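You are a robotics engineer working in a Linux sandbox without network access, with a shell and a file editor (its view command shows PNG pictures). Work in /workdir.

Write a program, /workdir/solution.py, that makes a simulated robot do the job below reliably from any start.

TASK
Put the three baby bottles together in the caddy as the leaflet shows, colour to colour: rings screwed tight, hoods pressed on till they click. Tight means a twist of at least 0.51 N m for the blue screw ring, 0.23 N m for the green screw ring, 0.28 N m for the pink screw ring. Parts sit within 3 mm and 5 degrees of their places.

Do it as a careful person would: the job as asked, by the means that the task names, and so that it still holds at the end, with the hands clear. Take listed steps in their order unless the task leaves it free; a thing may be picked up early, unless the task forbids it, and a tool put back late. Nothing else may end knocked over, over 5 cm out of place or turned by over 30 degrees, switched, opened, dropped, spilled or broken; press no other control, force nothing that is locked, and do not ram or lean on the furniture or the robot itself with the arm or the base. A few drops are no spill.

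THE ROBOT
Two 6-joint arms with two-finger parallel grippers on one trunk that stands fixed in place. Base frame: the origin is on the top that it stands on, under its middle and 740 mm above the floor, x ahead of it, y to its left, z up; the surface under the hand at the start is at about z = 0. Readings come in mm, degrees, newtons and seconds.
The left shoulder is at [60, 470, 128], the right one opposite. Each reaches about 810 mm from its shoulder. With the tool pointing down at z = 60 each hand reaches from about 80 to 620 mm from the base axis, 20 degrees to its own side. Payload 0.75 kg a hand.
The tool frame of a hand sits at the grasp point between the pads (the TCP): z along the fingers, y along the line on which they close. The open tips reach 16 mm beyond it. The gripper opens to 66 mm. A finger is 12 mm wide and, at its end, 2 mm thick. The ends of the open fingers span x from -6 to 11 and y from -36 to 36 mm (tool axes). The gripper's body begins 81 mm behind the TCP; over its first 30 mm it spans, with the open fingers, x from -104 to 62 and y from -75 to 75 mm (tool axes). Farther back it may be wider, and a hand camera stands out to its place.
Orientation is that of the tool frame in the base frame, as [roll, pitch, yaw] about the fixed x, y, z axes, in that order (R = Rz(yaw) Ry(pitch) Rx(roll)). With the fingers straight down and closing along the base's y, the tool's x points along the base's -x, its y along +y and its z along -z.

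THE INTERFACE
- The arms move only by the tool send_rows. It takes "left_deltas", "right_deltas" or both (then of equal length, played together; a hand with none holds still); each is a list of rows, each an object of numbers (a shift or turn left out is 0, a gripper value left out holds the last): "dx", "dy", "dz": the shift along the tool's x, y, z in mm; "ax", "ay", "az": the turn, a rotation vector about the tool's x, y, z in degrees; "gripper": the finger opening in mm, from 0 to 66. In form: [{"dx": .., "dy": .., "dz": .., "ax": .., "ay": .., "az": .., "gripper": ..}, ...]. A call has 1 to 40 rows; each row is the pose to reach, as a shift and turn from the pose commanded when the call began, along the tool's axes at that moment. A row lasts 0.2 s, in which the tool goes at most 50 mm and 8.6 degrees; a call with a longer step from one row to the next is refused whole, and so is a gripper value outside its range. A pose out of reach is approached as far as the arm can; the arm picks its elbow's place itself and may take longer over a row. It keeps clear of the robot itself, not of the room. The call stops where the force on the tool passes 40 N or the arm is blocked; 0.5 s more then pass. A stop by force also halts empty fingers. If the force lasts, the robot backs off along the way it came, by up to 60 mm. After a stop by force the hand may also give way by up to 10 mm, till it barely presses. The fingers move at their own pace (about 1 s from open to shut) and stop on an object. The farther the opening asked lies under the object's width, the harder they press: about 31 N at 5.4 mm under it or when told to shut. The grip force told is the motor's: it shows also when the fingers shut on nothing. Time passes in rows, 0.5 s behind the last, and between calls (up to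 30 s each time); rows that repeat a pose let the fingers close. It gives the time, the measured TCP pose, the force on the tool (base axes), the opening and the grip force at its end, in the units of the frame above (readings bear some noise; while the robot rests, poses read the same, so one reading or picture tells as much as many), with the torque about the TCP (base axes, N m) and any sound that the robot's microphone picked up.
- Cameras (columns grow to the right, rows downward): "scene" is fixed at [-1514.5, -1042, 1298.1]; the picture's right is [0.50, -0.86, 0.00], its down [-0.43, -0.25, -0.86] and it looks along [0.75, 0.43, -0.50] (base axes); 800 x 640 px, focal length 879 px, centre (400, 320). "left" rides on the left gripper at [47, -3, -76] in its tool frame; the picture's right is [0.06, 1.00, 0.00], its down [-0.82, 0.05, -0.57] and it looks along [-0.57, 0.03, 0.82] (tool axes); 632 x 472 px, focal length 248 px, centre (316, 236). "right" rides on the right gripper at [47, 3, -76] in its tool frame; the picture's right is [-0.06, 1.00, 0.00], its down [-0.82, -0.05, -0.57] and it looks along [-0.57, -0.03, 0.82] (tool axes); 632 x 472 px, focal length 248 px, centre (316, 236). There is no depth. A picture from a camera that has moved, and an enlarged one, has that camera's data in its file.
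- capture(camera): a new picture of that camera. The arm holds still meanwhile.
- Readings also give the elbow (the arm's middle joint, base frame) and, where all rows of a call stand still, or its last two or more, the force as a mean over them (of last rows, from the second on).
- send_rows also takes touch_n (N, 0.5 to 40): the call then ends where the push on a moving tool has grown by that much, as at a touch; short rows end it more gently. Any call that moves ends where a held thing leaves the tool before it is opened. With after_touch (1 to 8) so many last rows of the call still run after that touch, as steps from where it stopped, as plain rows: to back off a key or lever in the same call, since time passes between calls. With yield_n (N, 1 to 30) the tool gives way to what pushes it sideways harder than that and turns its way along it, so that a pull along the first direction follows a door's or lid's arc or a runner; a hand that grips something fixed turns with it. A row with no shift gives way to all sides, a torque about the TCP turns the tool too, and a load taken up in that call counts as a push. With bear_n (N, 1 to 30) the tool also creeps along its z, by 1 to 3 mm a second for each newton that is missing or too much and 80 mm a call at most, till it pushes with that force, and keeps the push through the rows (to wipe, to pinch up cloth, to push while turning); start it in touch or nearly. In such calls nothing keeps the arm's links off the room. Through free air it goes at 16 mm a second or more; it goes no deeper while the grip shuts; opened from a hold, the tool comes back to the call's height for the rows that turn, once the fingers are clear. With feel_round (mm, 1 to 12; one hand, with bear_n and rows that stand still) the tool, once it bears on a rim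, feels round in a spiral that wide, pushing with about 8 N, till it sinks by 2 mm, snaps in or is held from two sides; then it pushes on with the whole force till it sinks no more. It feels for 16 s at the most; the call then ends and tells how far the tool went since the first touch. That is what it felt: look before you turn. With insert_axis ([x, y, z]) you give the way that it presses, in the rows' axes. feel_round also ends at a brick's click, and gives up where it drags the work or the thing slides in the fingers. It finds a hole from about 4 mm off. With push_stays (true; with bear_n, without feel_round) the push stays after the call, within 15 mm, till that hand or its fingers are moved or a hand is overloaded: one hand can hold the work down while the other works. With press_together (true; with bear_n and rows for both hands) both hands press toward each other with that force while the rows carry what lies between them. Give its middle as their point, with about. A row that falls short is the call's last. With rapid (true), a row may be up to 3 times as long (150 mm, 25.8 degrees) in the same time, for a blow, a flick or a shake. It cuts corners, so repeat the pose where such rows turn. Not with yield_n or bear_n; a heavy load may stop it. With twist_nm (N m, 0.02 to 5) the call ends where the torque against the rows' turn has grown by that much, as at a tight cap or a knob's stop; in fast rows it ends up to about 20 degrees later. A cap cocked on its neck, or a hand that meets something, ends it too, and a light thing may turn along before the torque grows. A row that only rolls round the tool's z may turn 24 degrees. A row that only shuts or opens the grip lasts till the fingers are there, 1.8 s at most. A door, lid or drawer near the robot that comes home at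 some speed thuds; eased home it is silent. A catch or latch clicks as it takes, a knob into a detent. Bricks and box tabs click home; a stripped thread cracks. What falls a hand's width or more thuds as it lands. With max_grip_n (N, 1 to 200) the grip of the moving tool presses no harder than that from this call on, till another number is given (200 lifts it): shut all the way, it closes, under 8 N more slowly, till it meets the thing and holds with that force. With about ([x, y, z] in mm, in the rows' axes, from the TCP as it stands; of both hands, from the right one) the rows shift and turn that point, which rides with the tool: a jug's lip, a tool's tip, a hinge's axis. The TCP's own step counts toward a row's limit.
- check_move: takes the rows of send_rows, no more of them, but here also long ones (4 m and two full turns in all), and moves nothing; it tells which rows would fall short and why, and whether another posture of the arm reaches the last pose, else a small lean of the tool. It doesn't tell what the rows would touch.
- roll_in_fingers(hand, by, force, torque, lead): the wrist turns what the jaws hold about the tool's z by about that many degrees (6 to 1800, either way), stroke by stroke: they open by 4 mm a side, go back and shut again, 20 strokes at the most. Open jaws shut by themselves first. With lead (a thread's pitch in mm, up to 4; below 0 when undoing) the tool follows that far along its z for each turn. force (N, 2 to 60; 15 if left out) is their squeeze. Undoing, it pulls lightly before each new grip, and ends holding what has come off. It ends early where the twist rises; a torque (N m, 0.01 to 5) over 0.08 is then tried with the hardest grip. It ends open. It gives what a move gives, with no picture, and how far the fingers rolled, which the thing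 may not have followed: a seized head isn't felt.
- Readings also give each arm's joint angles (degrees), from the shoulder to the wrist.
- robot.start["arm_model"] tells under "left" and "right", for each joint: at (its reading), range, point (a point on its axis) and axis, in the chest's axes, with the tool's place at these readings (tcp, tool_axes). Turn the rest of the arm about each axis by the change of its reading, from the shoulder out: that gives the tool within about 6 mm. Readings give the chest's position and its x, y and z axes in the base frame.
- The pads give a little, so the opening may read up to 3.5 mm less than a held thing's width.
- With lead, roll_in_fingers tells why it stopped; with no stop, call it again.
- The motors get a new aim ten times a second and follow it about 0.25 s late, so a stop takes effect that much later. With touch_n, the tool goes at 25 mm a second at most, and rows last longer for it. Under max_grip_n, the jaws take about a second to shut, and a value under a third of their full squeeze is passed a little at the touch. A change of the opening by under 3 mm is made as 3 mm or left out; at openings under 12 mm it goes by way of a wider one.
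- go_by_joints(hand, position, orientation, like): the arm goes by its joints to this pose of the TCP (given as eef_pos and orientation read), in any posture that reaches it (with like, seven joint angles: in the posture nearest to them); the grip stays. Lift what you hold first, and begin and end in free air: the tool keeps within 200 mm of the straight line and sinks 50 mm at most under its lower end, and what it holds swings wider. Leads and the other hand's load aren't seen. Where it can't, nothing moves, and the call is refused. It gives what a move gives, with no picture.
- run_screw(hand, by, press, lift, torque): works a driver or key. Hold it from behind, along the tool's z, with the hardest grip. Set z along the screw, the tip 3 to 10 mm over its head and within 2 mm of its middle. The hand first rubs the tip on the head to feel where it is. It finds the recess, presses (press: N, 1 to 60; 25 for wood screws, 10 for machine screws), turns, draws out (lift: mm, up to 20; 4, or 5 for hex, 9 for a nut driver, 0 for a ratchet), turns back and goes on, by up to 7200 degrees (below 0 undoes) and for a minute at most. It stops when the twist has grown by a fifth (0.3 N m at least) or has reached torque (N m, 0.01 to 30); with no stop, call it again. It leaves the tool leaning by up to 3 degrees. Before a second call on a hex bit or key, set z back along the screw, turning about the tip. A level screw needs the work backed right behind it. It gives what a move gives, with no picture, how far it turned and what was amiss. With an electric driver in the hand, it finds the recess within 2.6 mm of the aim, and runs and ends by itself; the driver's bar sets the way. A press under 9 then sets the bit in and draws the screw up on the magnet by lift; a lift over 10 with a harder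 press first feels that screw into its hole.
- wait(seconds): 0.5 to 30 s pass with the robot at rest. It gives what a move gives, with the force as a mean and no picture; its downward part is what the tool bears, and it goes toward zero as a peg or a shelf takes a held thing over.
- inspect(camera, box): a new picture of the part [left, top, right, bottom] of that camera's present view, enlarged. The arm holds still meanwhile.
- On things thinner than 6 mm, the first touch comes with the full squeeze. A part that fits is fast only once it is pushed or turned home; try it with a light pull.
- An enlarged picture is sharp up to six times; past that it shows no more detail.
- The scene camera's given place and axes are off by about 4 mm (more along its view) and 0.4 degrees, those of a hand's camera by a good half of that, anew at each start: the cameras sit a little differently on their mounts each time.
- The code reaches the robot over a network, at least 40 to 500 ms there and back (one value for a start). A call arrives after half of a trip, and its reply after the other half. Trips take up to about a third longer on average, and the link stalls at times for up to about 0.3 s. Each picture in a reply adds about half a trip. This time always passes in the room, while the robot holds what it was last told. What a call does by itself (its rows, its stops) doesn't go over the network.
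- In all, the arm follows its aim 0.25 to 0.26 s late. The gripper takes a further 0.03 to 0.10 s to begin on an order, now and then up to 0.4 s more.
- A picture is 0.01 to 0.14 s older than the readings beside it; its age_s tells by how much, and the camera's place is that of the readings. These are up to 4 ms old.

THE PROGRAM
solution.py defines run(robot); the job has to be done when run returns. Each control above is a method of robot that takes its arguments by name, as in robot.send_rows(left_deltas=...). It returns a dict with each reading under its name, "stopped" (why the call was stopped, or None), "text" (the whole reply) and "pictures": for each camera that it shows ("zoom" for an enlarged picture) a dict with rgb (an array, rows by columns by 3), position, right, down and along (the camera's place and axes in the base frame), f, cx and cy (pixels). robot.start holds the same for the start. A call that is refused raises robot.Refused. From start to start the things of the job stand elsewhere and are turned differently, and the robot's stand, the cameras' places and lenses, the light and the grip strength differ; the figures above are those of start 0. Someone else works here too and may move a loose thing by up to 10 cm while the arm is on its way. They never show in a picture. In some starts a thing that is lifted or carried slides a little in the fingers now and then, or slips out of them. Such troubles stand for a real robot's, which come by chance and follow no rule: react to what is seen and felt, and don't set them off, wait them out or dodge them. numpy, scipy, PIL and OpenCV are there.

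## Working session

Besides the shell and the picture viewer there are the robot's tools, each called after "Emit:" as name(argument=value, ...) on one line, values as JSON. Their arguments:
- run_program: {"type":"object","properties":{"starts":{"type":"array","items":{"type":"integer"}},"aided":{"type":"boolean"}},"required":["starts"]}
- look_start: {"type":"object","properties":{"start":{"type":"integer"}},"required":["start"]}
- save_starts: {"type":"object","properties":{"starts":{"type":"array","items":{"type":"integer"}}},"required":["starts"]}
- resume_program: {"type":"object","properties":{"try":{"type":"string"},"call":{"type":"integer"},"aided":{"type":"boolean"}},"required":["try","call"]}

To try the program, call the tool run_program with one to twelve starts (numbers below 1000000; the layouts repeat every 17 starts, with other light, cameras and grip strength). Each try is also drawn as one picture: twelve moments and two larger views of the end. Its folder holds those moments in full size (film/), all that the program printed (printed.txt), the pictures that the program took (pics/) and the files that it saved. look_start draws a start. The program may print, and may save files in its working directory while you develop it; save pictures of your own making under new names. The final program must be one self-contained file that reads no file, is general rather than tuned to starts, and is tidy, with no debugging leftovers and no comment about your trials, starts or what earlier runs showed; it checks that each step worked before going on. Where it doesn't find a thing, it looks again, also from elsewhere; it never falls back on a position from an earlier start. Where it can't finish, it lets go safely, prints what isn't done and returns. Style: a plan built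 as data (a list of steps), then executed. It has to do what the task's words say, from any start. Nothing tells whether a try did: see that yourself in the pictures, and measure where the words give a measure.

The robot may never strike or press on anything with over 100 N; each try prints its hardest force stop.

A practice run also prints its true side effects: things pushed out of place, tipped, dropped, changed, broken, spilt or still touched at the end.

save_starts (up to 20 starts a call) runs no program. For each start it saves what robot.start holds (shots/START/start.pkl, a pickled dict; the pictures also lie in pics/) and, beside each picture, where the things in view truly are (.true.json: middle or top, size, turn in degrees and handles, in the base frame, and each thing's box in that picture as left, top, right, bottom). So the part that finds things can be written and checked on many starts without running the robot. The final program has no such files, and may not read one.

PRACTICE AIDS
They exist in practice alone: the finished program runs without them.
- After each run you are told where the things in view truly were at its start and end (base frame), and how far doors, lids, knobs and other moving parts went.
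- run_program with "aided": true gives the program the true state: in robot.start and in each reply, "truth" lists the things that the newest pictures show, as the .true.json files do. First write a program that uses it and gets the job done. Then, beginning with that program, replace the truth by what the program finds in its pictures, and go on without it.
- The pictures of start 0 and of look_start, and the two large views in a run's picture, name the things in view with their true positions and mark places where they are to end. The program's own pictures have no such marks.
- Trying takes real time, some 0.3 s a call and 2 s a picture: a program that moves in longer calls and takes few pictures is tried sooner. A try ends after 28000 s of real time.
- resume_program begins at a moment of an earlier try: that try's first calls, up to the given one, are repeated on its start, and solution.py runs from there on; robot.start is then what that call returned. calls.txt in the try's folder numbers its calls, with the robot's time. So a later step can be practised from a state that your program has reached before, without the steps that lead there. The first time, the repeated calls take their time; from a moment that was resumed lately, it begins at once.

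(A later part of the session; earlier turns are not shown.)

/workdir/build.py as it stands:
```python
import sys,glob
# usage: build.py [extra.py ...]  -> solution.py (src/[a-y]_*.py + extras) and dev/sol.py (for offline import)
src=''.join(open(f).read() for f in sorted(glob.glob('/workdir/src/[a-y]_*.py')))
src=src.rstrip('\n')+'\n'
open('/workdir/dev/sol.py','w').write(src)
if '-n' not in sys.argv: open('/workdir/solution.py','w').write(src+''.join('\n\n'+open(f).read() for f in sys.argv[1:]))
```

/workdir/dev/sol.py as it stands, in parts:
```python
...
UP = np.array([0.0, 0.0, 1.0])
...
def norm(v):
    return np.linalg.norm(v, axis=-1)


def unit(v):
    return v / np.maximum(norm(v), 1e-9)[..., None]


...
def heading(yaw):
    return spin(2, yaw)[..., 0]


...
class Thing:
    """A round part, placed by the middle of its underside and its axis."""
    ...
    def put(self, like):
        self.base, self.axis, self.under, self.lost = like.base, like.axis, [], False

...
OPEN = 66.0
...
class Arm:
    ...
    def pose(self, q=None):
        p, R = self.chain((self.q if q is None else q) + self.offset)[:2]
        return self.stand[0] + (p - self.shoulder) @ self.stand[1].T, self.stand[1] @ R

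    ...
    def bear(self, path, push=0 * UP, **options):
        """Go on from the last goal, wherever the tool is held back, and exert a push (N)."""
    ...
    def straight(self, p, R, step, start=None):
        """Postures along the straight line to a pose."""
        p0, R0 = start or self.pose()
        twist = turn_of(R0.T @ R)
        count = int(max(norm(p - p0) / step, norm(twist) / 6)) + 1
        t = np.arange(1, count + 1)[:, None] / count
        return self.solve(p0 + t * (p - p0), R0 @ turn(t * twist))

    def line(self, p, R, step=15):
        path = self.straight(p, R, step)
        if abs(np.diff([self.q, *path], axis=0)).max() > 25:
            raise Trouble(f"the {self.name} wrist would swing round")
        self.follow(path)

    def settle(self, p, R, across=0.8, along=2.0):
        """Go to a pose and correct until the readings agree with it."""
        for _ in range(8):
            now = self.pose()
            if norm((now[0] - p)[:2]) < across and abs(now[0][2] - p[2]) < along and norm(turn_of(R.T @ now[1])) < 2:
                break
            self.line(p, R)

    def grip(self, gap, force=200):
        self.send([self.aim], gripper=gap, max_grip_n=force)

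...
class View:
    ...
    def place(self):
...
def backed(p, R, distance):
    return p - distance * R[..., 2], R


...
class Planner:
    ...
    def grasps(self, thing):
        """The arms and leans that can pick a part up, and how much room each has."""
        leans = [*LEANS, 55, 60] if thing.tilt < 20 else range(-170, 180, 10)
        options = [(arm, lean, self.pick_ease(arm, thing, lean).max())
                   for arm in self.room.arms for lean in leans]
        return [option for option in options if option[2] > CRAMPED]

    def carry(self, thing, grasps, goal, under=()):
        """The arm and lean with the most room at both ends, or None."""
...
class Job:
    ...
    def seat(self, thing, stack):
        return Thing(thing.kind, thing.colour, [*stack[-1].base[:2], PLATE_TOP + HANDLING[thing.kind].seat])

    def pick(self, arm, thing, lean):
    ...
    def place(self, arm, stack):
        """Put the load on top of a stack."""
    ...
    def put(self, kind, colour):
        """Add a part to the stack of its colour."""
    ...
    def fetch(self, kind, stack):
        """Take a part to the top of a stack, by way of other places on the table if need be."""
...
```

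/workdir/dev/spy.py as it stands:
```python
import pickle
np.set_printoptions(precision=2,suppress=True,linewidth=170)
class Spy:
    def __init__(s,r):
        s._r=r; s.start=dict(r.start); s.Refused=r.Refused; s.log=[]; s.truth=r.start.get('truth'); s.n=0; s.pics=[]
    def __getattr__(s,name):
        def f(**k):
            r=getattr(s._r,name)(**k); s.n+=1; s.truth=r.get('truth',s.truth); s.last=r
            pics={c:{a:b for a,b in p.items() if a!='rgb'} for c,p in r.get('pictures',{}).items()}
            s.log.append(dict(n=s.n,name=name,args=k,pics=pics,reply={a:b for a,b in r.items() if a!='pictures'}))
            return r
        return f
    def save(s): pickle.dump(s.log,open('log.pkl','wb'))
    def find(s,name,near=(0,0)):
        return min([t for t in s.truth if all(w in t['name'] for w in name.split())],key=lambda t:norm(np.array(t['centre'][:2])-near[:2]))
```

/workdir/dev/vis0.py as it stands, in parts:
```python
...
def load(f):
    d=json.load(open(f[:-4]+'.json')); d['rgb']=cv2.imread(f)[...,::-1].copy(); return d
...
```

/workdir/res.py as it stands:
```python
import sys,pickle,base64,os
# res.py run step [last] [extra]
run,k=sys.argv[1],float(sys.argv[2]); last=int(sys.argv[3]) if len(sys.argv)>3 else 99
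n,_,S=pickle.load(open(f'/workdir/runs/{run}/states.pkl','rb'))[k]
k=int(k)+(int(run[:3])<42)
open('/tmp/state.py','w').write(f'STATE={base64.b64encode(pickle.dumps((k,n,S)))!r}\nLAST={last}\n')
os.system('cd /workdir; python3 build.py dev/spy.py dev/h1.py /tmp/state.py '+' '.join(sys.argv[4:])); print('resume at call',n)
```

```bash
cd /workdir; grep -v '^\.\.\.' runs/064_start217/printed.txt | cut -c1-200 | head -70; ls runs/064_start217/pics | head -30
```

```text
== 15 press ['hood', 'blue'] n=545 real 0
  [545] pressing left yaw 290.0 lean 0
  [551] fit hood locate sup 0.52 seen 1.00 d [-1.2 -2.1  0.2] -> [176.6 114.9 134.3] tilt 0.1 | [180.0, 105.0, 139.0] yaw 77.0 tilt 20
  [554] press -10.0 F [ 1.6 -7.5 31.3] at [177.2 109.7 182.8] 
  [555] press -16.0 F [ 1.4 -6.1 35. ] at [177.4 110.  182.6] 
  [556] HEARD None STOP stopped in row 3 (left hand): the force on the tool passed its limit at 40 N (the readings are from after the stop); the commanded pose is now the measured one
TROUBLE 556 the left hand was stopped: stopped in row 3 (left hand): the force on the tool passed its limit at 40 N (the readings are from after the stop); the commanded pose is now the measured one
  [563] fit hood locate sup 0.62 seen 1.00 d [0.1 0.6 0.1] -> [176.8 115.5 134.2] tilt 0.2 | [180.0, 105.0, 139.0] yaw 76.0 tilt 20
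  [563] fit hood check_top sup 0.63 seen 1.00 d [ 1.9 -0.3  5.6] -> [178.3 115.1 139.7] tilt 3.8 | [180.0, 105.0, 139.0] yaw 76.0 tilt 20
  [566] fit hood locate sup 0.57 seen 1.00 d [-0.2  0.1 -1. ] -> [176.5 115.3 133.1] tilt 0.2 | [180.0, 105.0, 139.0] yaw 76.0 tilt 20
  [566] fit hood check_top sup 0.39 seen 1.00 d [ 0.3 -0.  -3. ] -> [176.4 115.5 131.1] tilt 3.1 | [180.0, 105.0, 139.0] yaw 76.0 tilt 20
  [569] fit hood locate sup 0.57 seen 1.00 d [0.6 0.3 0.5] -> [177.  115.6 134.6] tilt 0.2 | [180.0, 105.0, 139.0] yaw 76.0 tilt 20
  [569] fit hood check_top sup 0.38 seen 0.98 d [-0.2 -0.1 -2.8] -> [176.5 115.7 131.3] tilt 3.7 | [180.0, 105.0, 139.0] yaw 76.0 tilt 20
TROUBLE 569 the hood does not sit in its place
  [575] notice blue hood False [176.8 115.8 134.1] axis [0. 0. 1.] | [180.0, 105.0, 139.0] yaw 76.0 tilt 20
  [578] notice blue hood False [176.8 115.8 134.1] axis [0. 0. 1.] | [180.0, 105.0, 139.0] yaw 76.0 tilt 20
  [584] notice blue hood False [176.8 115.8 134.1] axis [0. 0. 1.] | [180.0, 105.0, 139.0] yaw 76.0 tilt 20
  [587] notice blue hood False [176.8 115.8 134.1] axis [0. 0. 1.] | [180.0, 105.0, 139.0] yaw 76.0 tilt 20
  [592] notice blue hood False [176.8 115.8 134.1] axis [0. 0. 1.] | [180.0, 105.0, 139.0] yaw 76.0 tilt 20
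  [595] notice blue hood False [176.8 115.8 134.1] axis [0. 0. 1.] | [180.0, 105.0, 139.0] yaw 76.0 tilt 20
  [598] notice blue hood False [176.8 115.8 134.1] axis [0. 0. 1.] | [180.0, 105.0, 139.0] yaw 76.0 tilt 20
  [602] notice blue hood False [176.8 115.8 134.1] axis [0. 0. 1.] | [180.0, 105.0, 139.0] yaw 76.0 tilt 20
  [605] notice blue hood False [176.8 115.8 134.1] axis [0. 0. 1.] | [180.0, 105.0, 139.0] yaw 76.0 tilt 20
  [608] notice blue hood False [176.8 115.8 134.1] axis [0. 0. 1.] | [180.0, 105.0, 139.0] yaw 76.0 tilt 20
  [612] notice blue hood False [176.8 115.8 134.1] axis [0. 0. 1.] | [180.0, 105.0, 139.0] yaw 76.0 tilt 20
  [615] notice blue hood False [176.8 115.8 134.1] axis [0. 0. 1.] | [180.0, 105.0, 139.0] yaw 76.0 tilt 20
  [618] notice blue hood True [203.3 322.6  23.4] axis [-0.34  0.9  -0.28] | [180.0, 105.0, 139.0] yaw 76.0 tilt 20
  [618] search blue hood [203.3 322.6  23.4] axis [-0.34  0.9  -0.28] tilt 106 | [180.0, 105.0, 139.0] yaw 76.0 tilt 20
  [618] relay blue hood tilt 106 to [150. 270.  23.] tilt 106 by left -110
  [623] fit hood look sup 0.02 seen 1.00 d [2.7 0.4 0.6] -> [206.1 323.   24. ] tilt 106.0 | [180.0, 105.0, 139.0] yaw 76.0 tilt 20
  [623] notice blue hood False [203.3 322.6  23.4] axis [-0.34  0.9  -0.28] | [180.0, 105.0, 139.0] yaw 76.0 tilt 20
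  [623] fit hood locate sup 0.02 seen 1.00 d [ 2.7  0.1 -0. ] -> [206.  322.6  23.4] tilt 106.0 | [180.0, 105.0, 139.0] yaw 76.0 tilt 20
TROUBLE 623 the blue hood is not where it was
  [629] notice blue hood False [203.3 322.6  23.4] axis [-0.34  0.9  -0.28] | [180.0, 105.0, 139.0] yaw 76.0 tilt 20
  [632] notice blue hood False [203.3 322.6  23.4] axis [-0.34  0.9  -0.28] | [180.0, 105.0, 139.0] yaw 76.0 tilt 20
  [635] notice blue hood False [203.3 322.6  23.4] axis [-0.34  0.9  -0.28] | [180.0, 105.0, 139.0] yaw 76.0 tilt 20
  [639] notice blue hood False [203.3 322.6  23.4] axis [-0.34  0.9  -0.28] | [180.0, 105.0, 139.0] yaw 76.0 tilt 20
  [642] notice blue hood False [203.3 322.6  23.4] axis [-0.34  0.9  -0.28] | [180.0, 105.0, 139.0] yaw 76.0 tilt 20
  [645] notice blue hood False [203.3 322.6  23.4] axis [-0.34  0.9  -0.28] | [180.0, 105.0, 139.0] yaw 76.0 tilt 20
  [648] notice blue hood False [203.3 322.6  23.4] axis [-0.34  0.9  -0.28] | [180.0, 105.0, 139.0] yaw 76.0 tilt 20
  [652] notice blue hood False [203.3 322.6  23.4] axis [-0.34  0.9  -0.28] | [180.0, 105.0, 139.0] yaw 76.0 tilt 20
  [655] notice blue hood False [203.3 322.6  23.4] axis [-0.34  0.9  -0.28] | [180.0, 105.0, 139.0] yaw 76.0 tilt 20
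  [658] notice blue hood False [203.3 322.6  23.4] axis [-0.34  0.9  -0.28] | [180.0, 105.0, 139.0] yaw 76.0 tilt 20
  [662] notice blue hood False [203.3 322.6  23.4] axis [-0.34  0.9  -0.28] | [180.0, 105.0, 139.0] yaw 76.0 tilt 20
  [665] notice blue hood False [203.3 322.6  23.4] axis [-0.34  0.9  -0.28] | [180.0, 105.0, 139.0] yaw 76.0 tilt 20
  [668] notice blue hood True [203.8 322.6  23.4] axis [-0.29  0.92 -0.28] | [180.0, 105.0, 139.0] yaw 76.0 tilt 20
  [668] search blue hood [203.8 322.6  23.4] axis [-0.29  0.92 -0.28] tilt 106 | [180.0, 105.0, 139.0] yaw 76.0 tilt 20
  [668] relay blue hood tilt 106 to [150. 270.  23.] tilt 106 by left -110
  [673] fit hood look sup 0.04 seen 1.00 d [2.9 1.4 0.3] -> [206.7 324.   23.7] tilt 106.0 | [180.0, 105.0, 139.0] yaw 76.0 tilt 20
  [673] notice blue hood False [203.8 322.6  23.4] axis [-0.29  0.92 -0.28] | [180.0, 105.0, 139.0] yaw 76.0 tilt 20
  [673] fit hood locate sup 0.05 seen 1.00 d [2.8 2.2 0.2] -> [206.7 324.8  23.6] tilt 106.0 | [180.0, 105.0, 139.0] yaw 76.0 tilt 20
TROUBLE 673 the blue hood is not where it was
  [679] notice blue hood False [203.8 322.6  23.4] axis [-0.29  0.92 -0.28] | [180.0, 105.0, 139.0] yaw 76.0 tilt 20
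  [682] notice blue hood False [203.8 322.6  23.4] axis [-0.29  0.92 -0.28] | [180.0, 105.0, 139.0] yaw 76.0 tilt 20
  [686] notice blue hood False [203.8 322.6  23.4] axis [-0.29  0.92 -0.28] | [180.0, 105.0, 139.0] yaw 76.0 tilt 20
  [689] notice blue hood False [203.8 322.6  23.4] axis [-0.29  0.92 -0.28] | [180.0, 105.0, 139.0] yaw 76.0 tilt 20
  [693] notice blue hood False [203.8 322.6  23.4] axis [-0.29  0.92 -0.28] | [180.0, 105.0, 139.0] yaw 76.0 tilt 20
  [696] notice blue hood False [203.8 322.6  23.4] axis [-0.29  0.92 -0.28] | [180.0, 105.0, 139.0] yaw 76.0 tilt 20
  [699] notice blue hood False [203.8 322.6  23.4] axis [-0.29  0.92 -0.28] | [180.0, 105.0, 139.0] yaw 76.0 tilt 20
  [703] notice blue hood False [203.8 322.6  23.4] axis [-0.29  0.92 -0.28] | [180.0, 105.0, 139.0] yaw 76.0 tilt 20
  [706] notice blue hood False [203.8 322.6  23.4] axis [-0.29  0.92 -0.28] | [180.0, 105.0, 139.0] yaw 76.0 tilt 20
  [709] notice blue hood False [203.8 322.6  23.4] axis [-0.29  0.92 -0.28] | [180.0, 105.0, 139.0] yaw 76.0 tilt 20
  [713] notice blue hood False [203.8 322.6  23.4] axis [-0.29  0.92 -0.28] | [180.0, 105.0, 139.0] yaw 76.0 tilt 20
  [716] notice blue hood False [203.8 322.6  23.4] axis [-0.29  0.92 -0.28] | [180.0, 105.0, 139.0] yaw 76.0 tilt 20
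  [719] notice blue hood True [204.2 322.3  23.4] axis [-0.35  0.89 -0.28] | [180.0, 105.0, 139.0] yaw 76.0 tilt 20
  [719] search blue hood [204.2 322.3  23.4] axis [-0.35  0.89 -0.28] tilt 106 | [180.0, 105.0, 139.0] yaw 76.0 tilt 20
  [719] relay blue hood tilt 106 to [150. 270.  23.] tilt 106 by left -110
  [724] fit hood look sup 0.00 seen 1.00 d [ 0.8 -0.1 -0. ] -> [204.9 322.2  23.4] tilt 106.0 | [180.0, 105.0, 139.0] yaw 76.0 tilt 20
  [724] notice blue hood False [204.2 322.3  23.4] axis [-0.35  0.89 -0.28] | [180.0, 105.0, 139.0] yaw 76.0 tilt 20
  [724] fit hood locate sup 0.00 seen 1.00 d [-0.9 -0.8 -0. ] -> [203.3 321.5  23.4] tilt 106.0 | [180.0, 105.0, 139.0] yaw 76.0 tilt 20
599_right.json
599_right.png
606_left.json
606_left.png
618_left.json
618_left.png
621_left.json
621_left.png
624_left.json
624_left.png
630_left.json
630_left.png
633_left.json
633_left.png
639_right.json
639_right.png
642_right.json
642_right.png
648_left.json
648_left.png
651_left.json
651_left.png
654_left.json
654_left.png
658_left.json
658_left.png
661_left.json
661_left.png
664_left.json
664_left.png
```

```bash
cd /workdir && cat > /tmp/x.py <<'EOF'
TRIES=5
PAD=0
_unflat=unflat
def unflat(job,S):
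    _unflat(job,S); st=job.stacks['blue']; job.lowered=st[-1],st
EOF
python3 res.py 063_start217 15 16 /tmp/x.py
```

```text
resume at call 545
```

Emit:
resume_program(try="063_start217", call=545, aided=true)

```text
start 217: the program ran to its end; ended at 1459 s after 188 calls; force stops 1, the hardest at 40 N; side effects: none; picture: runs/065_start217/film.png
truly, at the start (base frame, mm): bottle caddy middle [204.0, 47.0, 17.0], turned -21.0 degrees; blue baby bottle middle [283.0, -308.0, 53.0], turned -162.0 degrees; bottle teat middle [162.0, 235.0, 20.0], turned 166.0 degrees; green baby bottle middle [263.0, -187.0, 53.0], turned -17.0 degrees; bottle teat middle [239.0, 344.0, 20.0], turned -116.0 degrees; pink baby bottle middle [511.0, -331.0, 53.0], turned 70.0 degrees; bottle teat middle [353.0, 456.0, 20.0], turned 84.0 degrees; blue screw ring middle [414.0, 131.0, 8.0], turned 5.0 degrees; blue bottle hood middle [357.0, -121.0, 26.0], turned 53.0 degrees; green screw ring middle [236.0, 198.0, 8.0], turned 34.0 degrees; green bottle hood middle [122.0, -274.0, 26.0], turned 126.0 degrees; pink screw ring middle [427.0, 211.0, 8.0], turned 81.0 degrees; pink bottle hood middle [430.0, 41.0, 26.0], turned -51.0 degrees; baby bottle leaflet middle [605.0, 73.0, 133.0], turned -90.0 degrees
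truly, at the end (base frame, mm): bottle caddy middle [235.0, 54.0, 17.0], turned -45.0 degrees; blue baby bottle middle [138.0, 200.0, 24.0], turned -69.0 degrees; bottle teat middle [203.0, 223.0, 24.0], turned 108.0 degrees; green baby bottle middle [235.0, 54.0, 63.0], turned -138.0 degrees; bottle teat middle [236.0, 54.0, 132.0], turned 164.0 degrees; pink baby bottle middle [294.0, -5.0, 63.0], turned 43.0 degrees; bottle teat middle [295.0, -5.0, 132.0], turned -155.0 degrees; blue screw ring middle [185.0, 218.0, 24.0], turned -67.0 degrees; blue bottle hood middle [170.0, 29.0, 22.0], turned -176.0 degrees; green screw ring middle [235.0, 54.0, 113.0], turned 65.0 degrees; green bottle hood middle [122.0, -274.0, 26.0], turned 126.0 degrees; pink screw ring middle [294.0, -5.0, 113.0], turned 43.0 degrees; pink bottle hood middle [430.0, 41.0, 26.0], turned -51.0 degrees; baby bottle leaflet middle [605.0, 73.0, 133.0], turned -90.0 degrees
5] -> [201.2  83.4 198.7] tilt 0.6 | [200.0, 84.0, 201.0] yaw 154.0 tilt 0
  [717] fit hood see_load sup 0.61 seen 0.72 d [ 0.9 -1.   1.2] -> [201.   83.  195.9] tilt 0.8 | [200.0, 84.0, 201.0] yaw 154.0 tilt 0
  [717] fit hood see_load sup 0.49 seen 0.74 d [ 0.9 -1.5  1.2] -> [201.   82.5 193.4] tilt 1.1 | [200.0, 84.0, 201.0] yaw 154.0 tilt 0
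  [717] fit hood see_load sup 0.46 seen 0.76 d [ 1.2 -1.3  0.5] -> [201.3  82.7 190.2] tilt 1.1 | [200.0, 84.0, 201.0] yaw 154.0 tilt 0
  [717] load [200.8  83.8 199.4] tilt 0.1 gap 43.2
  [717] fit ring locate sup 0.45 seen 1.00 d [-5.1  2.8  0.4] -> [170.8 117.3 113.4] tilt 0.0 | [185.0, 218.0, 24.0] yaw -67.0 tilt 91
  [721] down 3 at [171.7 117.5 118.5] F [-1.5 -0.7  4.6] | [170.0, 117.0, 146.0] yaw 154.0 tilt 1
  [722] down 2 at [170.8 116.8 112.4] F [-0.1 -0.6  4. ] | [169.0, 117.0, 139.0] yaw 154.0 tilt 0
  [724] placed blue hood at [170.8 117.4 134.1] | [170.0, 29.0, 22.0] yaw -176.0 tilt 106
  [727] fit hood locate sup 0.35 seen 1.00 d [ 4.8 -3.8  0.4] -> [175.7 113.5 134.5] tilt 0.0 | [170.0, 29.0, 22.0] yaw -176.0 tilt 106
  [730] fit hood locate sup 0.32 seen 1.00 d [ 4.9 -3.2  0.2] -> [175.7 114.2 134.3] tilt 0.0 | [170.0, 29.0, 22.0] yaw -176.0 tilt 106
  [733] fit hood locate sup 0.29 seen 1.00 d [ 4.6 -3.6 -0.3] -> [175.4 113.8 133.8] tilt 0.0 | [170.0, 29.0, 22.0] yaw -176.0 tilt 106
TROUBLE 733 the blue cup is not where it was
TROUBLE the blue cup is not where it was
Traceback (most recent call last):
  File "solution.py", line 1889, in run
    try: getattr(job,action)(*args); break
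         ~~~~~~~~~~~~~~~~~~~^^^^^^^
  File "solution.py", line 1745, in press
    self.put(kind, colour)
    ~~~~~~~~^^^^^^^^^^^^^^
  File "solution.py", line 1588, in put
    if not self.check_top(stack):
           ~~~~~~~~~~~~~~^^^^^^^
  File "solution.py", line 1471, in check_top
    for picture in self.slanting_pictures(stack, top.kind):
                   ~~~~~~~~~~~~~~~~~~~~~~^^^^^^^^^^^^^^^^^
  File "solution.py", line 1384, in slanting_pictures
    self.locate(picture, stack)
    ~~~~~~~~~~~^^^^^^^^^^^^^^^^
  File "solution.py", line 1439, in locate
    raise Trouble(f"the {things[0]} is not where it was")
<run_path>.Trouble: the blue cup is not where it was

RESULT 15 calls 733 real 1024 ['15@556 left hand was stopped: stopped in row 3 (left hand): the', '15@569 hood does not sit in its place', '15@595 blue cup is not where it was', '15@689 blue cup is not where it was', '15@733 blue cup is not where it was']
```

```bash
cd /workdir; grep -v '^\.\.\.' runs/065_start217/printed.txt | cut -c1-200 | sed -n '13,75p'; ls runs/065_start217/pics | grep png | head -30 | tr '\n' ' '
```

```text
  [569] fit hood check_top sup 0.39 seen 1.00 d [-0.2 -0.3 -3. ] -> [176.2 115.5 131.1] tilt 3.7 | [180.0, 105.0, 139.0] yaw 76.0 tilt 20
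TROUBLE 569 the hood does not sit in its place
  [575] notice blue hood False [176.5 115.8 134.1] axis [0. 0. 1.] | [180.0, 105.0, 139.0] yaw 76.0 tilt 20
  [575] fit ring locate sup 0.88 seen 0.57 d [-0.   0.1  0. ] -> [176.6 115.8 113. ] tilt 0.1 | [176.0, 115.0, 113.0] yaw 71.0 tilt 0
  [578] notice blue hood False [176.5 115.8 134.1] axis [0. 0. 1.] | [180.0, 105.0, 139.0] yaw 76.0 tilt 20
  [578] fit ring locate sup 0.91 seen 0.59 d [-0.1 -0.8  0.7] -> [176.4 115.2 113.7] tilt 0.1 | [176.0, 115.0, 113.0] yaw 71.0 tilt 0
  [581] notice blue hood False [176.5 115.8 134.1] axis [0. 0. 1.] | [180.0, 105.0, 139.0] yaw 76.0 tilt 20
  [581] fit ring locate sup 0.81 seen 0.55 d [-0.1  0.1  0. ] -> [176.3 115.2 113. ] tilt 0.0 | [176.0, 115.0, 113.0] yaw 71.0 tilt 0
  [581] examine blue hood True
  [581] search blue hood [182.1 105.  138.4] axis [ 0.23 -0.41  0.88] tilt 28 | [180.0, 105.0, 139.0] yaw 76.0 tilt 20
  [584] fit ring locate sup 0.78 seen 1.00 d [-1.3  0.7 -1.7] -> [175.9 116.3 111.3] tilt 27.9 | [176.0, 115.0, 113.0] yaw 71.0 tilt 0
  [587] fit ring locate sup 0.76 seen 1.00 d [ 0.  -0.4 -1.5] -> [175.8 115.8 111.5] tilt 27.8 | [176.0, 115.0, 113.0] yaw 71.0 tilt 0
  [592] picked blue hood left lean 20 gap 50.4 | [180.0, 104.0, 175.0] yaw 76.0 tilt 19
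  [595] fit hood see_load sup 0.98 seen 0.76 d [-0.8 -1.5 -0.3] -> [174.7 116.5 224.4] tilt 3.2 | [176.0, 118.0, 225.0] yaw 28.0 tilt 8
  [595] fit hood see_load sup 0.98 seen 0.76 d [-0.9 -1.8  2. ] -> [174.6 116.2 224.1] tilt 3.2 | [176.0, 118.0, 225.0] yaw 28.0 tilt 8
  [595] fit hood see_load sup 0.13 seen 0.79 d [-0.4  0.8  0.5] -> [175.2 118.8 220.2] tilt 0.6 | [176.0, 118.0, 225.0] yaw 28.0 tilt 8
  [595] fit hood see_load sup 0.13 seen 0.80 d [0.1 0.  0.1] -> [175.6 118.1 217.3] tilt 0.2 | [176.0, 118.0, 225.0] yaw 28.0 tilt 8
  [595] fit hood see_load sup 0.13 seen 0.80 d [-0.1 -0.7  0.5] -> [175.4 117.3 215.1] tilt 0.4 | [176.0, 118.0, 225.0] yaw 28.0 tilt 8
  [595] load [174.7 116.5 224.4] tilt 3.2 gap 50.4
  [595] fit ring locate sup 0.33 seen 0.81 d [-0.9  6.8  0.5] -> [175.  122.6 113.5] tilt 0.1 | [199.0, 155.0, 112.0] yaw 3.0 tilt 50
TROUBLE 595 the blue cup is not where it was
  [599] fit hood see_load sup 0.14 seen 0.76 d [-0.3  0.8 -0.6] -> [238.  240.4  44.7] tilt 0.8 | [242.0, 252.0, 40.0] yaw 25.0 tilt 58
  [599] fit hood see_load sup 0.19 seen 0.77 d [-0.2  0.7 -0. ] -> [238.  240.2  42.8] tilt 0.8 | [242.0, 252.0, 40.0] yaw 25.0 tilt 58
  [599] fit hood see_load sup 0.16 seen 0.78 d [-0.3  0.7 -0.2] -> [238.  240.2  40.1] tilt 0.6 | [242.0, 252.0, 40.0] yaw 25.0 tilt 58
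  [599] fit hood see_load sup 0.21 seen 0.79 d [-0.1  0.8 -0.4] -> [238.2 240.3  37.4] tilt 0.5 | [242.0, 252.0, 40.0] yaw 25.0 tilt 58
  [599] fit hood see_load sup 0.23 seen 0.81 d [-0.   0.6 -0.4] -> [238.2 240.1  35. ] tilt 0.3 | [242.0, 252.0, 40.0] yaw 25.0 tilt 58
  [599] load [240.9 251.6  40.9] tilt 50.7 gap 50.0
  [601] down 3 at [243.3 236.9  39.7] F [ 0.1 13.5 30.7] | [242.0, 238.0, 65.0] yaw 44.0 tilt 9
  [603] placed blue hood at [240.  240.   25.1] | [289.0, 301.0, 26.0] yaw -114.0 tilt 180
  [606] notice blue hood False [171.6 114.1 134.1] axis [0. 0. 1.] | [289.0, 301.0, 26.0] yaw -114.0 tilt 180
  [606] fit ring locate sup 0.55 seen 0.59 d [ 4.3 -0.7  0.2] -> [175.9 113.4 113.2] tilt 0.0 | [185.0, 218.0, 24.0] yaw -68.0 tilt 91
  [609] notice blue hood False [171.6 114.1 134.1] axis [0. 0. 1.] | [289.0, 301.0, 26.0] yaw -114.0 tilt 180
  [609] fit ring locate sup 0.43 seen 0.62 d [-0.   0.3 -0. ] -> [175.9 113.8 113. ] tilt 0.0 | [185.0, 218.0, 24.0] yaw -68.0 tilt 91
  [612] notice blue hood False [171.6 114.1 134.1] axis [0. 0. 1.] | [289.0, 301.0, 26.0] yaw -114.0 tilt 180
  [612] fit ring locate sup 0.37 seen 0.63 d [-0.5  0.4  0.1] -> [175.4 113.8 113.1] tilt 0.0 | [185.0, 218.0, 24.0] yaw -68.0 tilt 91
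  [612] examine blue hood False
  [615] notice blue hood False [171.6 114.1 134.1] axis [0. 0. 1.] | [289.0, 301.0, 26.0] yaw -114.0 tilt 180
  [618] notice blue hood True [289.9 302.7  25.1] axis [ 0. -0. -1.] | [289.0, 301.0, 26.0] yaw -114.0 tilt 180
  [618] search blue hood [289.9 302.7  25.1] axis [ 0. -0. -1.] tilt 180 | [289.0, 301.0, 26.0] yaw -114.0 tilt 180
  [618] relay blue hood tilt 180 to [300. 210.  23.] tilt 106 by left 130
  [622] fit hood locate sup 0.89 seen 1.00 d [-1.2 -1.  -0.2] -> [288.7 301.7  24.9] tilt 180.0 | [289.0, 301.0, 26.0] yaw -114.0 tilt 180
  [625] fit hood locate sup 0.88 seen 1.00 d [0.2 0.1 0.1] -> [288.9 301.7  25.2] tilt 180.0 | [289.0, 301.0, 26.0] yaw -114.0 tilt 180
  [630] picked blue hood left lean 130 gap 42.8 | [290.0, 301.0, 62.0] yaw -114.0 tilt 180
  [634] fit hood see_load sup 0.94 seen 0.75 d [ 0.  -0.2  0.3] -> [300.9 210.1  43.6] tilt 107.0 | [301.0, 209.0, 45.0] yaw 74.0 tilt 107
  [634] fit hood see_load sup 0.93 seen 0.75 d [-0.4 -0.3  2.3] -> [300.4 210.   43.1] tilt 107.3 | [301.0, 209.0, 45.0] yaw 74.0 tilt 107
  [634] fit hood see_load sup 0.63 seen 0.76 d [-1.7 -0.9  2.3] -> [299.1 209.3  40.6] tilt 107.0 | [301.0, 209.0, 45.0] yaw 74.0 tilt 107
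  [634] fit hood see_load sup 0.16 seen 0.80 d [-0.3  0.1  0.3] -> [300.6 210.4  36.1] tilt 106.8 | [301.0, 209.0, 45.0] yaw 74.0 tilt 107
  [634] fit hood see_load sup 0.09 seen 0.81 d [-0.2  0.   0.2] -> [300.7 210.3  33.5] tilt 106.8 | [301.0, 209.0, 45.0] yaw 74.0 tilt 107
  [634] load [300.9 210.1  43.6] tilt 107.0 gap 42.8
  [636] down 3 at [321.4 215.1  39.3] F [0.7 0.9 4.5] | [298.0, 210.0, 33.0] yaw 77.0 tilt 106
  [637] down 3 at [322.1 216.   29.4] F [ 1.5 -0.4  6.7] | [298.0, 211.0, 23.0] yaw 77.0 tilt 106
  [639] placed blue hood at [300.  210.   23.4] | [297.0, 216.0, 22.0] yaw 60.0 tilt 106
  [642] notice blue hood False [176.2 114.  134.1] axis [0. 0. 1.] | [297.0, 216.0, 22.0] yaw 60.0 tilt 106
  [642] fit ring locate sup 0.47 seen 0.59 d [-0.5 -0.2  0.1] -> [175.7 113.8 113.1] tilt 0.0 | [185.0, 218.0, 24.0] yaw -68.0 tilt 91
  [645] notice blue hood True [296.8 216.8  23.4] axis [-0.92 -0.26 -0.28] | [297.0, 216.0, 22.0] yaw 60.0 tilt 106
  [645] fit ring locate sup 0.43 seen 1.00 d [ 0.3 -0.   0.1] -> [176.2 113.8 113.1] tilt 0.2 | [185.0, 218.0, 24.0] yaw -68.0 tilt 91
  [648] fit ring locate sup 0.31 seen 0.52 d [-1.   0.9 -0.1] -> [235.5  55.2 112.9] tilt 0.0 | [185.0, 218.0, 24.0] yaw -68.0 tilt 91
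  [648] examine blue hood True
  [648] search blue hood [296.8 216.8  23.4] axis [-0.92 -0.26 -0.28] tilt 106 | [297.0, 216.0, 22.0] yaw 60.0 tilt 106
  [648] relay blue hood tilt 106 to [300. 180.  32.] tilt 20 by left 70
  [651] fit hood locate sup 1.00 seen 1.00 d [ 0.8  0.6 -0.5] -> [297.6 217.5  22.9] tilt 106.0 | [297.0, 216.0, 22.0] yaw 60.0 tilt 106
  [654] fit hood locate sup 1.00 seen 1.00 d [ 0.3 -0.  -1.2] -> [297.9 217.4  22.2] tilt 106.0 | [297.0, 216.0, 22.0] yaw 60.0 tilt 106
  [661] picked blue hood left lean 70 gap 42.1 | [295.0, 215.0, 57.0] yaw 59.0 tilt 106
600_right.png 606_left.png 618_left.png 621_left.png 624_left.png 630_left.png 633_left.png 636_left.png 640_left.png 643_left.png 651_left.png 655_left.png 663_left.png 666_left.png 669_left.png 673_left.png 676_left.png 680_left.png 683_left.png 693_left.png 701_left.png 704_left.png 707_left.png 710_left.png 714_left.png 724_left.png 732_left.png 736_left.png 739_left.png 742_left.png 
```

```bash
cd /workdir && python3 - <<'EOF'
import pickle
L=pickle.load(open('runs/065_start217/log.pkl','rb'))
for e in L:
    if 586<=e['n']<=600:
        r=e['reply']; T=r.get('truth',[])
        print(e['n'],e['name'],len(e['args'].get('left_deltas',[])),r.get('left_eef_pos'),r.get('left_finger_gap'),r.get('left_contact_force'),r.get('heard'),[(t['name'][5:16],t['centre'],t['tilt']) for t in T if 'blue' in t['name']])
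EOF
cat dev/m.py
```

```text
586 send_rows 3 [180.4, 103.2, 171.0] 65.9 [5.4, -12.4, 3.6] None [('baby bottle', [176.0, 115.0, 63.0], 0), ('screw ring', [176.0, 115.0, 113.0], 0), ('bottle hood', [180.0, 105.0, 139.0], 20)]
587 capture 0 None None None None [('baby bottle', [176.0, 115.0, 63.0], 0), ('screw ring', [176.0, 115.0, 113.0], 0), ('bottle hood', [180.0, 105.0, 139.0], 20)]
588 send_rows 2 [180.2, 103.9, 160.8] 65.9 [-1.8, 4.9, 0.0] None [('baby bottle', [176.0, 115.0, 63.0], 0), ('screw ring', [176.0, 115.0, 113.0], 0), ('bottle hood', [180.0, 105.0, 139.0], 20)]
589 send_rows 3 [178.2, 105.0, 144.9] 65.9 [0.1, -0.8, 3.9] None [('baby bottle', [176.0, 115.0, 63.0], 0), ('screw ring', [176.0, 115.0, 113.0], 0), ('bottle hood', [180.0, 105.0, 139.0], 20)]
590 send_rows 2 [177.8, 106.9, 136.1] 65.9 [0.2, -0.6, 4.9] None [('baby bottle', [176.0, 115.0, 63.0], 0), ('screw ring', [176.0, 115.0, 113.0], 0), ('bottle hood', [180.0, 105.0, 139.0], 20)]
591 send_rows 1 [177.9, 106.5, 135.7] 50.4 [0.5, -0.1, 6.0] None [('baby bottle', [176.0, 115.0, 63.0], 0), ('screw ring', [175.0, 114.0, 113.0], 0), ('bottle hood', [180.0, 105.0, 139.0], 19)]
592 send_rows 5 [177.8, 106.4, 172.4] 50.4 [0.0, -1.3, -6.7] None [('baby bottle', [176.0, 114.0, 99.0], 0), ('screw ring', [176.0, 114.0, 149.0], 0), ('bottle hood', [180.0, 104.0, 175.0], 19)]
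593 check_move 3 None None None None [('baby bottle', [176.0, 114.0, 99.0], 0), ('screw ring', [176.0, 114.0, 149.0], 0), ('bottle hood', [180.0, 104.0, 175.0], 19)]
594 send_rows 9 [175.3, 117.5, 222.3] 50.4 [3.6, -11.1, 3.7] None [('baby bottle', [165.0, 94.0, 147.0], 27), ('screw ring', [175.0, 115.0, 192.0], 27), ('bottle hood', [176.0, 118.0, 225.0], 8)]
595 capture 0 None None None None [('baby bottle', [180.0, 123.0, 79.0], 50), ('screw ring', [199.0, 155.0, 112.0], 50), ('bottle hood', [176.0, 118.0, 225.0], 8)]
596 send_rows 1 [174.8, 117.9, 223.6] 50.4 [1.8, -5.1, 0.6] None [('baby bottle', [201.0, 160.0, 49.0], 121), ('screw ring', [223.0, 197.0, 23.0], 121), ('bottle hood', [175.0, 118.0, 227.0], 8)]
597 check_move 6 None None None None [('baby bottle', [201.0, 160.0, 49.0], 121), ('screw ring', [223.0, 197.0, 23.0], 121), ('bottle hood', [175.0, 118.0, 227.0], 8)]
598 send_rows 13 [239.2, 240.8, 43.5] 50.0 [1.0, -2.5, 4.7] None [('baby bottle', [137.0, 204.0, 25.0], 90), ('screw ring', [184.0, 222.0, 25.0], 90), ('bottle hood', [242.0, 252.0, 40.0], 58)]
599 capture 0 None None None None [('baby bottle', [139.0, 199.0, 25.0], 90), ('screw ring', [186.0, 216.0, 24.0], 90), ('bottle hood', [242.0, 252.0, 40.0], 58)]
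600 send_rows 10 [241.8, 228.6, 56.5] 50.0 [-7.6, 27.4, 27.2] None [('baby bottle', [138.0, 200.0, 24.0], 91), ('screw ring', [185.0, 218.0, 24.0], 91), ('bottle hood', [245.0, 237.0, 64.0], 10)]
import sys,cv2,numpy as np,glob
# m.py cols run:first:last ... : montage of the program's pictures
cols=int(sys.argv[1]); fs=[]
for x in sys.argv[2:]:
    run,a,b=x.split(':'); run=glob.glob('/workdir/runs/'+run.replace('_','_start'))[0]
    fs+=[f for f in sorted(glob.glob(f'{run}/pics/*.png')) if int(a)<=int(f.split('/')[-1][:-4].split('_')[0])<=int(b)]
ims=[cv2.putText(cv2.imread(f),f.split('start')[1].replace('pics/','')[:-4],(5,25),0,.9,(0,0,255),2) for f in fs]
w=1264//cols; ims=[cv2.resize(i,(w,w*472//632),interpolation=cv2.INTER_AREA) for i in ims]
while len(ims)%cols: ims.append(0*ims[0])
cv2.imwrite('/workdir/pics/v.png',np.vstack([np.hstack(ims[i:i+cols]) for i in range(0,len(ims),cols)]))
```

```bash
cd /workdir && cat > /tmp/x.py <<'EOF'
TRIES=1
PAD=0
PLAN=[("x",)]*15+[("experiment",)]
def experiment(job):
    g=job.robot; t0=time.time()
    st=job.stacks['blue']; st[-1].put(Thing('hood','blue',[172,114,114],unit(np.array([.13,-.32,.94]))))
    for colour in ('green','pink'):
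        stack=job.stacks[colour]
        keep=Job.let_go; mem={}
        def let_go(s,arm,place):
            mem.update(arm=arm,held=arm.in_hand,R=arm.pose()[1]); arm.grip(OPEN); arm.load.put(place); arm.load=arm.in_hand=None
        Job.let_go=let_go; job.fetch('hood',stack); Job.let_go=keep
        arm,R=mem['arm'],mem['R']; hood=stack[-1]
        T=lambda n:g.find(colour+' '+n)
        p0=hood.base+2*UP-R@mem['held'].base
        rng=np.random.default_rng(1)
        for i,r in enumerate([2.5]*3+[3.2]*5+[4]*5+[5]*4):
            if time.time()-t0>(330 if colour=='green' else 660): break
            off=r*heading(137.5*i)
            arm.settle(p0,R,0.8,1.5); p1=arm.pose()[0]; arm.grip(0); gap=arm.gap
            arm.line(p1+22*UP,R); arm.settle(p1+off+17*UP,R,0.6,3)
            a=T('hood'); b=T('ring')
            arm.bear(arm.straight(p1+off+5*UP,R,4))
            c=T('hood'); d=T('ring'); F=arm.force
            arm.grip(OPEN); e=T('hood')
            o=np.array(c['centre'][:2])-d['centre'][:2]
            print(f"X {colour} r {r} gap {gap} above {np.array(a['centre'])-b['centre']} down {o} |{norm(o):.1f}| z {c['centre'][2]} tilt {c['tilt']} F {F[2]} -> z {e['centre'][2]} tilt {e['tilt']} t {time.time()-t0:.0f}")
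            if e['tilt']>5:
                arm.line(*backed(*arm.pose(),45))
                way=unit(np.r_[np.array(e['centre'][:2])-d['centre'][:2],0]); axis=unit(way*np.tan(np.radians(e['tilt']))+UP)
                hood.put(Thing('hood',colour,np.r_[hood.base[:2],0]+np.r_[np.array(e['centre'][:2])-d['centre'][:2],e['centre'][2]]-26*axis,axis)); hood.under=stack[:-1]
                stack.pop()
                arm,lean=job.planner.carry(hood,job.planner.grasps(hood),job.seat(hood,stack),stack)
                job.pick(arm,hood,lean); print('X lifted',T('hood')['centre'],T('baby')['centre'])
                if T('baby')['centre'][2]>66:
                    arm.line(arm.pose()[0]-35*UP,arm.pose()[1]); job.let_go(arm,job.seat(hood,stack)); stack.append(hood); break
                Job.let_go=let_go; job.place(arm,stack); Job.let_go=keep; stack.append(hood)
                R=mem['R']; p0=hood.base+2*UP-R@mem['held'].base; print('X again',T('hood')['centre'],T('hood')['tilt'])
        arm.line(*backed(*arm.pose(),45))
Job.experiment=experiment
EOF
python3 res.py 063_start217 15 16 /tmp/x.py
```

```text
resume at call 545
```

Emit:
resume_program(try="063_start217", call=545, aided=true)

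```text
start 217: the program ran to its end; ended at 1245 s after 225 calls; force stops 0; side effects: none; picture: runs/066_start217/film.png
truly, at the start (base frame, mm): bottle caddy middle [204.0, 47.0, 17.0], turned -21.0 degrees; blue baby bottle middle [283.0, -308.0, 53.0], turned -162.0 degrees; bottle teat middle [162.0, 235.0, 20.0], turned 166.0 degrees; green baby bottle middle [263.0, -187.0, 53.0], turned -17.0 degrees; bottle teat middle [239.0, 344.0, 20.0], turned -116.0 degrees; pink baby bottle middle [511.0, -331.0, 53.0], turned 70.0 degrees; bottle teat middle [353.0, 456.0, 20.0], turned 84.0 degrees; blue screw ring middle [414.0, 131.0, 8.0], turned 5.0 degrees; blue bottle hood middle [357.0, -121.0, 26.0], turned 53.0 degrees; green screw ring middle [236.0, 198.0, 8.0], turned 34.0 degrees; green bottle hood middle [122.0, -274.0, 26.0], turned 126.0 degrees; pink screw ring middle [427.0, 211.0, 8.0], turned 81.0 degrees; pink bottle hood middle [430.0, 41.0, 26.0], turned -51.0 degrees; baby bottle leaflet middle [605.0, 73.0, 133.0], turned -90.0 degrees
truly, at the end (base frame, mm): bottle caddy middle [235.0, 56.0, 17.0], turned -45.0 degrees; blue baby bottle middle [176.0, 115.0, 63.0], turned 102.0 degrees; green baby bottle middle [235.0, 56.0, 63.0], turned -136.0 degrees; pink baby bottle middle [294.0, -5.0, 63.0], turned 46.0 degrees; bottle teat middle [295.0, -5.0, 132.0], turned -152.0 degrees; blue bottle hood middle [180.0, 105.0, 139.0], turned 77.0 degrees; green bottle hood middle [235.0, 56.0, 136.0], turned -147.0 degrees; pink screw ring middle [294.0, -5.0, 113.0], turned 47.0 degrees; pink bottle hood middle [294.0, -5.0, 136.0], turned 15.0 degrees
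F [ 0.3 -0.5  3.7] | [234.0, 58.0, 139.0] yaw -136.0 tilt 1
X again [235.0, 56.0, 136.0] 0
  [667] fit hood locate sup 0.99 seen 1.00 d [-0.6 -0.2 -1.2] -> [430.6  42.2  23.9] tilt 0.1 | [430.0, 41.0, 26.0] yaw -51.0 tilt 0
  [670] fit hood locate sup 0.97 seen 1.00 d [-0.  -0.  -1.3] -> [430.6  42.1  23.8] tilt 0.1 | [430.0, 41.0, 26.0] yaw -51.0 tilt 0
  [675] picked pink hood left lean 10 gap 42.5 | [431.0, 41.0, 67.0] yaw -52.0 tilt 0
  [678] fit hood see_load sup 0.94 seen 0.73 d [0.7 0.1 2.4] -> [303.4 -17.9 202.8] tilt 0.7 | [301.0, -18.0, 205.0] yaw 17.0 tilt 0
  [678] fit hood see_load sup 0.48 seen 0.74 d [ 0.4 -1.1  1.5] -> [303.1 -19.1 199.4] tilt 1.0 | [301.0, -18.0, 205.0] yaw 17.0 tilt 0
  [678] fit hood see_load sup 0.35 seen 0.75 d [ 1.1 -1.1  1.4] -> [303.8 -19.1 196.8] tilt 0.5 | [301.0, -18.0, 205.0] yaw 17.0 tilt 0
  [678] fit hood see_load sup 0.22 seen 0.76 d [0.3 0.5 0.2] -> [303.  -17.4 193.1] tilt 0.4 | [301.0, -18.0, 205.0] yaw 17.0 tilt 0
  [678] fit hood see_load sup 0.18 seen 0.77 d [0.2 0.  0.4] -> [302.9 -17.9 190.8] tilt 0.7 | [301.0, -18.0, 205.0] yaw 17.0 tilt 0
  [678] load [303.4 -17.9 202.8] tilt 0.7 gap 42.5
  [678] fit ring locate sup 0.84 seen 0.86 d [ 0.4 -0.7 -0.3] -> [295.8  -3.3 112.7] tilt 0.1 | [295.0, -4.0, 113.0] yaw 45.0 tilt 0
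  [682] down 3 at [295.6  -3.4 116.3] F [  8.  -12.8   2.6] | [292.0, -3.0, 144.0] yaw 17.0 tilt 0
  [683] down 1 at [295.   -3.1 111.1] F [-4.   9.1 -1.3] | [292.0, -3.0, 138.0] yaw 17.0 tilt 0
X pink r 2.5 gap 50.0 above [ 2.  0. 37.] down [3. 0.] |3.0| z 145.0 tilt 2 F 14.4 -> z 136.0 tilt 0 t 424
X pink r 2.5 gap 49.3 above [-3.  1. 40.] down [-3.  3.] |4.2| z 145.0 tilt 3 F 13.4 -> z 136.0 tilt 0 t 449
X pink r 2.5 gap 48.6 above [ 0. -5. 42.] down [ 1. -3.] |3.2| z 147.0 tilt 1 F 15.5 -> z 136.0 tilt 0 t 504
X pink r 3.2 gap 48.6 above [ 3.  2. 41.] down [3. 3.] |4.2| z 146.0 tilt 1 F 16.4 -> z 136.0 tilt 0 t 533
X pink r 3.2 gap 48.6 above [-4. -1. 36.] down [-5. -1.] |5.1| z 146.0 tilt 1 F 16.7 -> z 136.0 tilt 0 t 572
X pink r 3.2 gap 49.0 above [ 3. -3. 41.] down [ 4. -4.] |5.7| z 144.0 tilt 5 F 11.7 -> z 136.0 tilt 0 t 602
X pink r 3.2 gap 48.6 above [-1.  3. 40.] down [-1.  1.] |1.4| z 144.0 tilt 3 F 4.5 -> z 136.0 tilt 0 t 630
X pink r 3.2 gap 49.0 above [-3. -3. 41.] down [-4. -3.] |5.0| z 146.0 tilt 1 F 14.2 -> z 136.0 tilt 0 t 660
X pink r 4 gap 49.0 above [ 4.  2. 39.] down [4. 2.] |4.5| z 146.0 tilt 0 F 15.3 -> z 136.0 tilt 0 t 689

RESULT DONE calls 770 real 697 []
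```

```bash
cd /workdir; grep -E '^X|TROUBLE|RESULT|picked|down' runs/066_start217/printed.txt | cut -c1-200
```

```text
  [556] picked green hood right lean 10 gap 43.2 | [123.0, -273.0, 61.0] yaw 125.0 tilt 0
  [567] down 3 at [237.   57.9 120.9] F [ 9.1 24.8  6.7] | [237.0, 54.0, 147.0] yaw 55.0 tilt 1
  [568] down 2 at [236.4  58.5 120.5] F [ 3.7  7.4 14.9] | [237.0, 54.0, 146.0] yaw 55.0 tilt 1
  [570] down 3 at [240.5  57.9 120.5] F [ 7.8 23.8  7.9] | [241.0, 53.0, 147.0] yaw 55.0 tilt 2
  [571] down 2 at [240.5  58.3 119.8] F [ 6.5 15.9 19.7] | [241.0, 54.0, 146.0] yaw 54.0 tilt 1
  [574] down 3 at [233.9  57.6 120. ] F [ 8.7 24.7  5.8] | [235.0, 53.0, 146.0] yaw 54.0 tilt 1
  [575] down 2 at [233.8  57.5 113.5] F [0.8 5.7 5.2] | [235.0, 52.0, 140.0] yaw 54.0 tilt 5
X green r 2.5 gap 49.3 above [ 3.  1. 40.] down [3. 2.] |3.6| z 146.0 tilt 1 F 17.0 -> z 136.0 tilt 0 t 133
X green r 2.5 gap 49.7 above [-1.  3. 44.] down [-2.  2.] |2.8| z 147.0 tilt 1 F 6.0 -> z 136.0 tilt 0 t 160
X green r 2.5 gap 49.0 above [ 1. -2. 38.] down [ 1. -3.] |3.2| z 146.0 tilt 1 F 7.1 -> z 136.0 tilt 0 t 190
X green r 3.2 gap 49.0 above [ 1.  2. 40.] down [2. 2.] |2.8| z 147.0 tilt 1 F 7.5 -> z 136.0 tilt 0 t 224
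X green r 3.2 gap 48.6 above [-3.  0. 39.] down [-3.  1.] |3.2| z 146.0 tilt 1 F 15.0 -> z 136.0 tilt 0 t 247
X green r 3.2 gap 48.6 above [ 3.  0. 44.] down [ 4. -2.] |4.5| z 147.0 tilt 1 F 7.9 -> z 140.0 tilt 15 t 268
  [653] picked green hood left lean 10 gap 50.4 | [242.0, 54.0, 177.0] yaw 45.0 tilt 14
X lifted [242.0, 54.0, 177.0] [235.0, 57.0, 63.0]
  [661] down 3 at [235.5  57.8 118.5] F [ 1.5 -1.4  5.5] | [235.0, 58.0, 145.0] yaw -136.0 tilt 1
  [662] down 2 at [234.8  57.6 113. ] F [ 0.3 -0.5  3.7] | [234.0, 58.0, 139.0] yaw -136.0 tilt 1
X again [235.0, 56.0, 136.0] 0
  [675] picked pink hood left lean 10 gap 42.5 | [431.0, 41.0, 67.0] yaw -52.0 tilt 0
  [682] down 3 at [295.6  -3.4 116.3] F [  8.  -12.8   2.6] | [292.0, -3.0, 144.0] yaw 17.0 tilt 0
  [683] down 1 at [295.   -3.1 111.1] F [-4.   9.1 -1.3] | [292.0, -3.0, 138.0] yaw 17.0 tilt 0
X pink r 2.5 gap 50.0 above [ 2.  0. 37.] down [3. 0.] |3.0| z 145.0 tilt 2 F 14.4 -> z 136.0 tilt 0 t 424
X pink r 2.5 gap 49.3 above [-3.  1. 40.] down [-3.  3.] |4.2| z 145.0 tilt 3 F 13.4 -> z 136.0 tilt 0 t 449
X pink r 2.5 gap 48.6 above [ 0. -5. 42.] down [ 1. -3.] |3.2| z 147.0 tilt 1 F 15.5 -> z 136.0 tilt 0 t 504
X pink r 3.2 gap 48.6 above [ 3.  2. 41.] down [3. 3.] |4.2| z 146.0 tilt 1 F 16.4 -> z 136.0 tilt 0 t 533
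X pink r 3.2 gap 48.6 above [-4. -1. 36.] down [-5. -1.] |5.1| z 146.0 tilt 1 F 16.7 -> z 136.0 tilt 0 t 572
X pink r 3.2 gap 49.0 above [ 3. -3. 41.] down [ 4. -4.] |5.7| z 144.0 tilt 5 F 11.7 -> z 136.0 tilt 0 t 602
X pink r 3.2 gap 48.6 above [-1.  3. 40.] down [-1.  1.] |1.4| z 144.0 tilt 3 F 4.5 -> z 136.0 tilt 0 t 630
X pink r 3.2 gap 49.0 above [-3. -3. 41.] down [-4. -3.] |5.0| z 146.0 tilt 1 F 14.2 -> z 136.0 tilt 0 t 660
X pink r 4 gap 49.0 above [ 4.  2. 39.] down [4. 2.] |4.5| z 146.0 tilt 0 F 15.3 -> z 136.0 tilt 0 t 689
RESULT DONE calls 770 real 697 []
```

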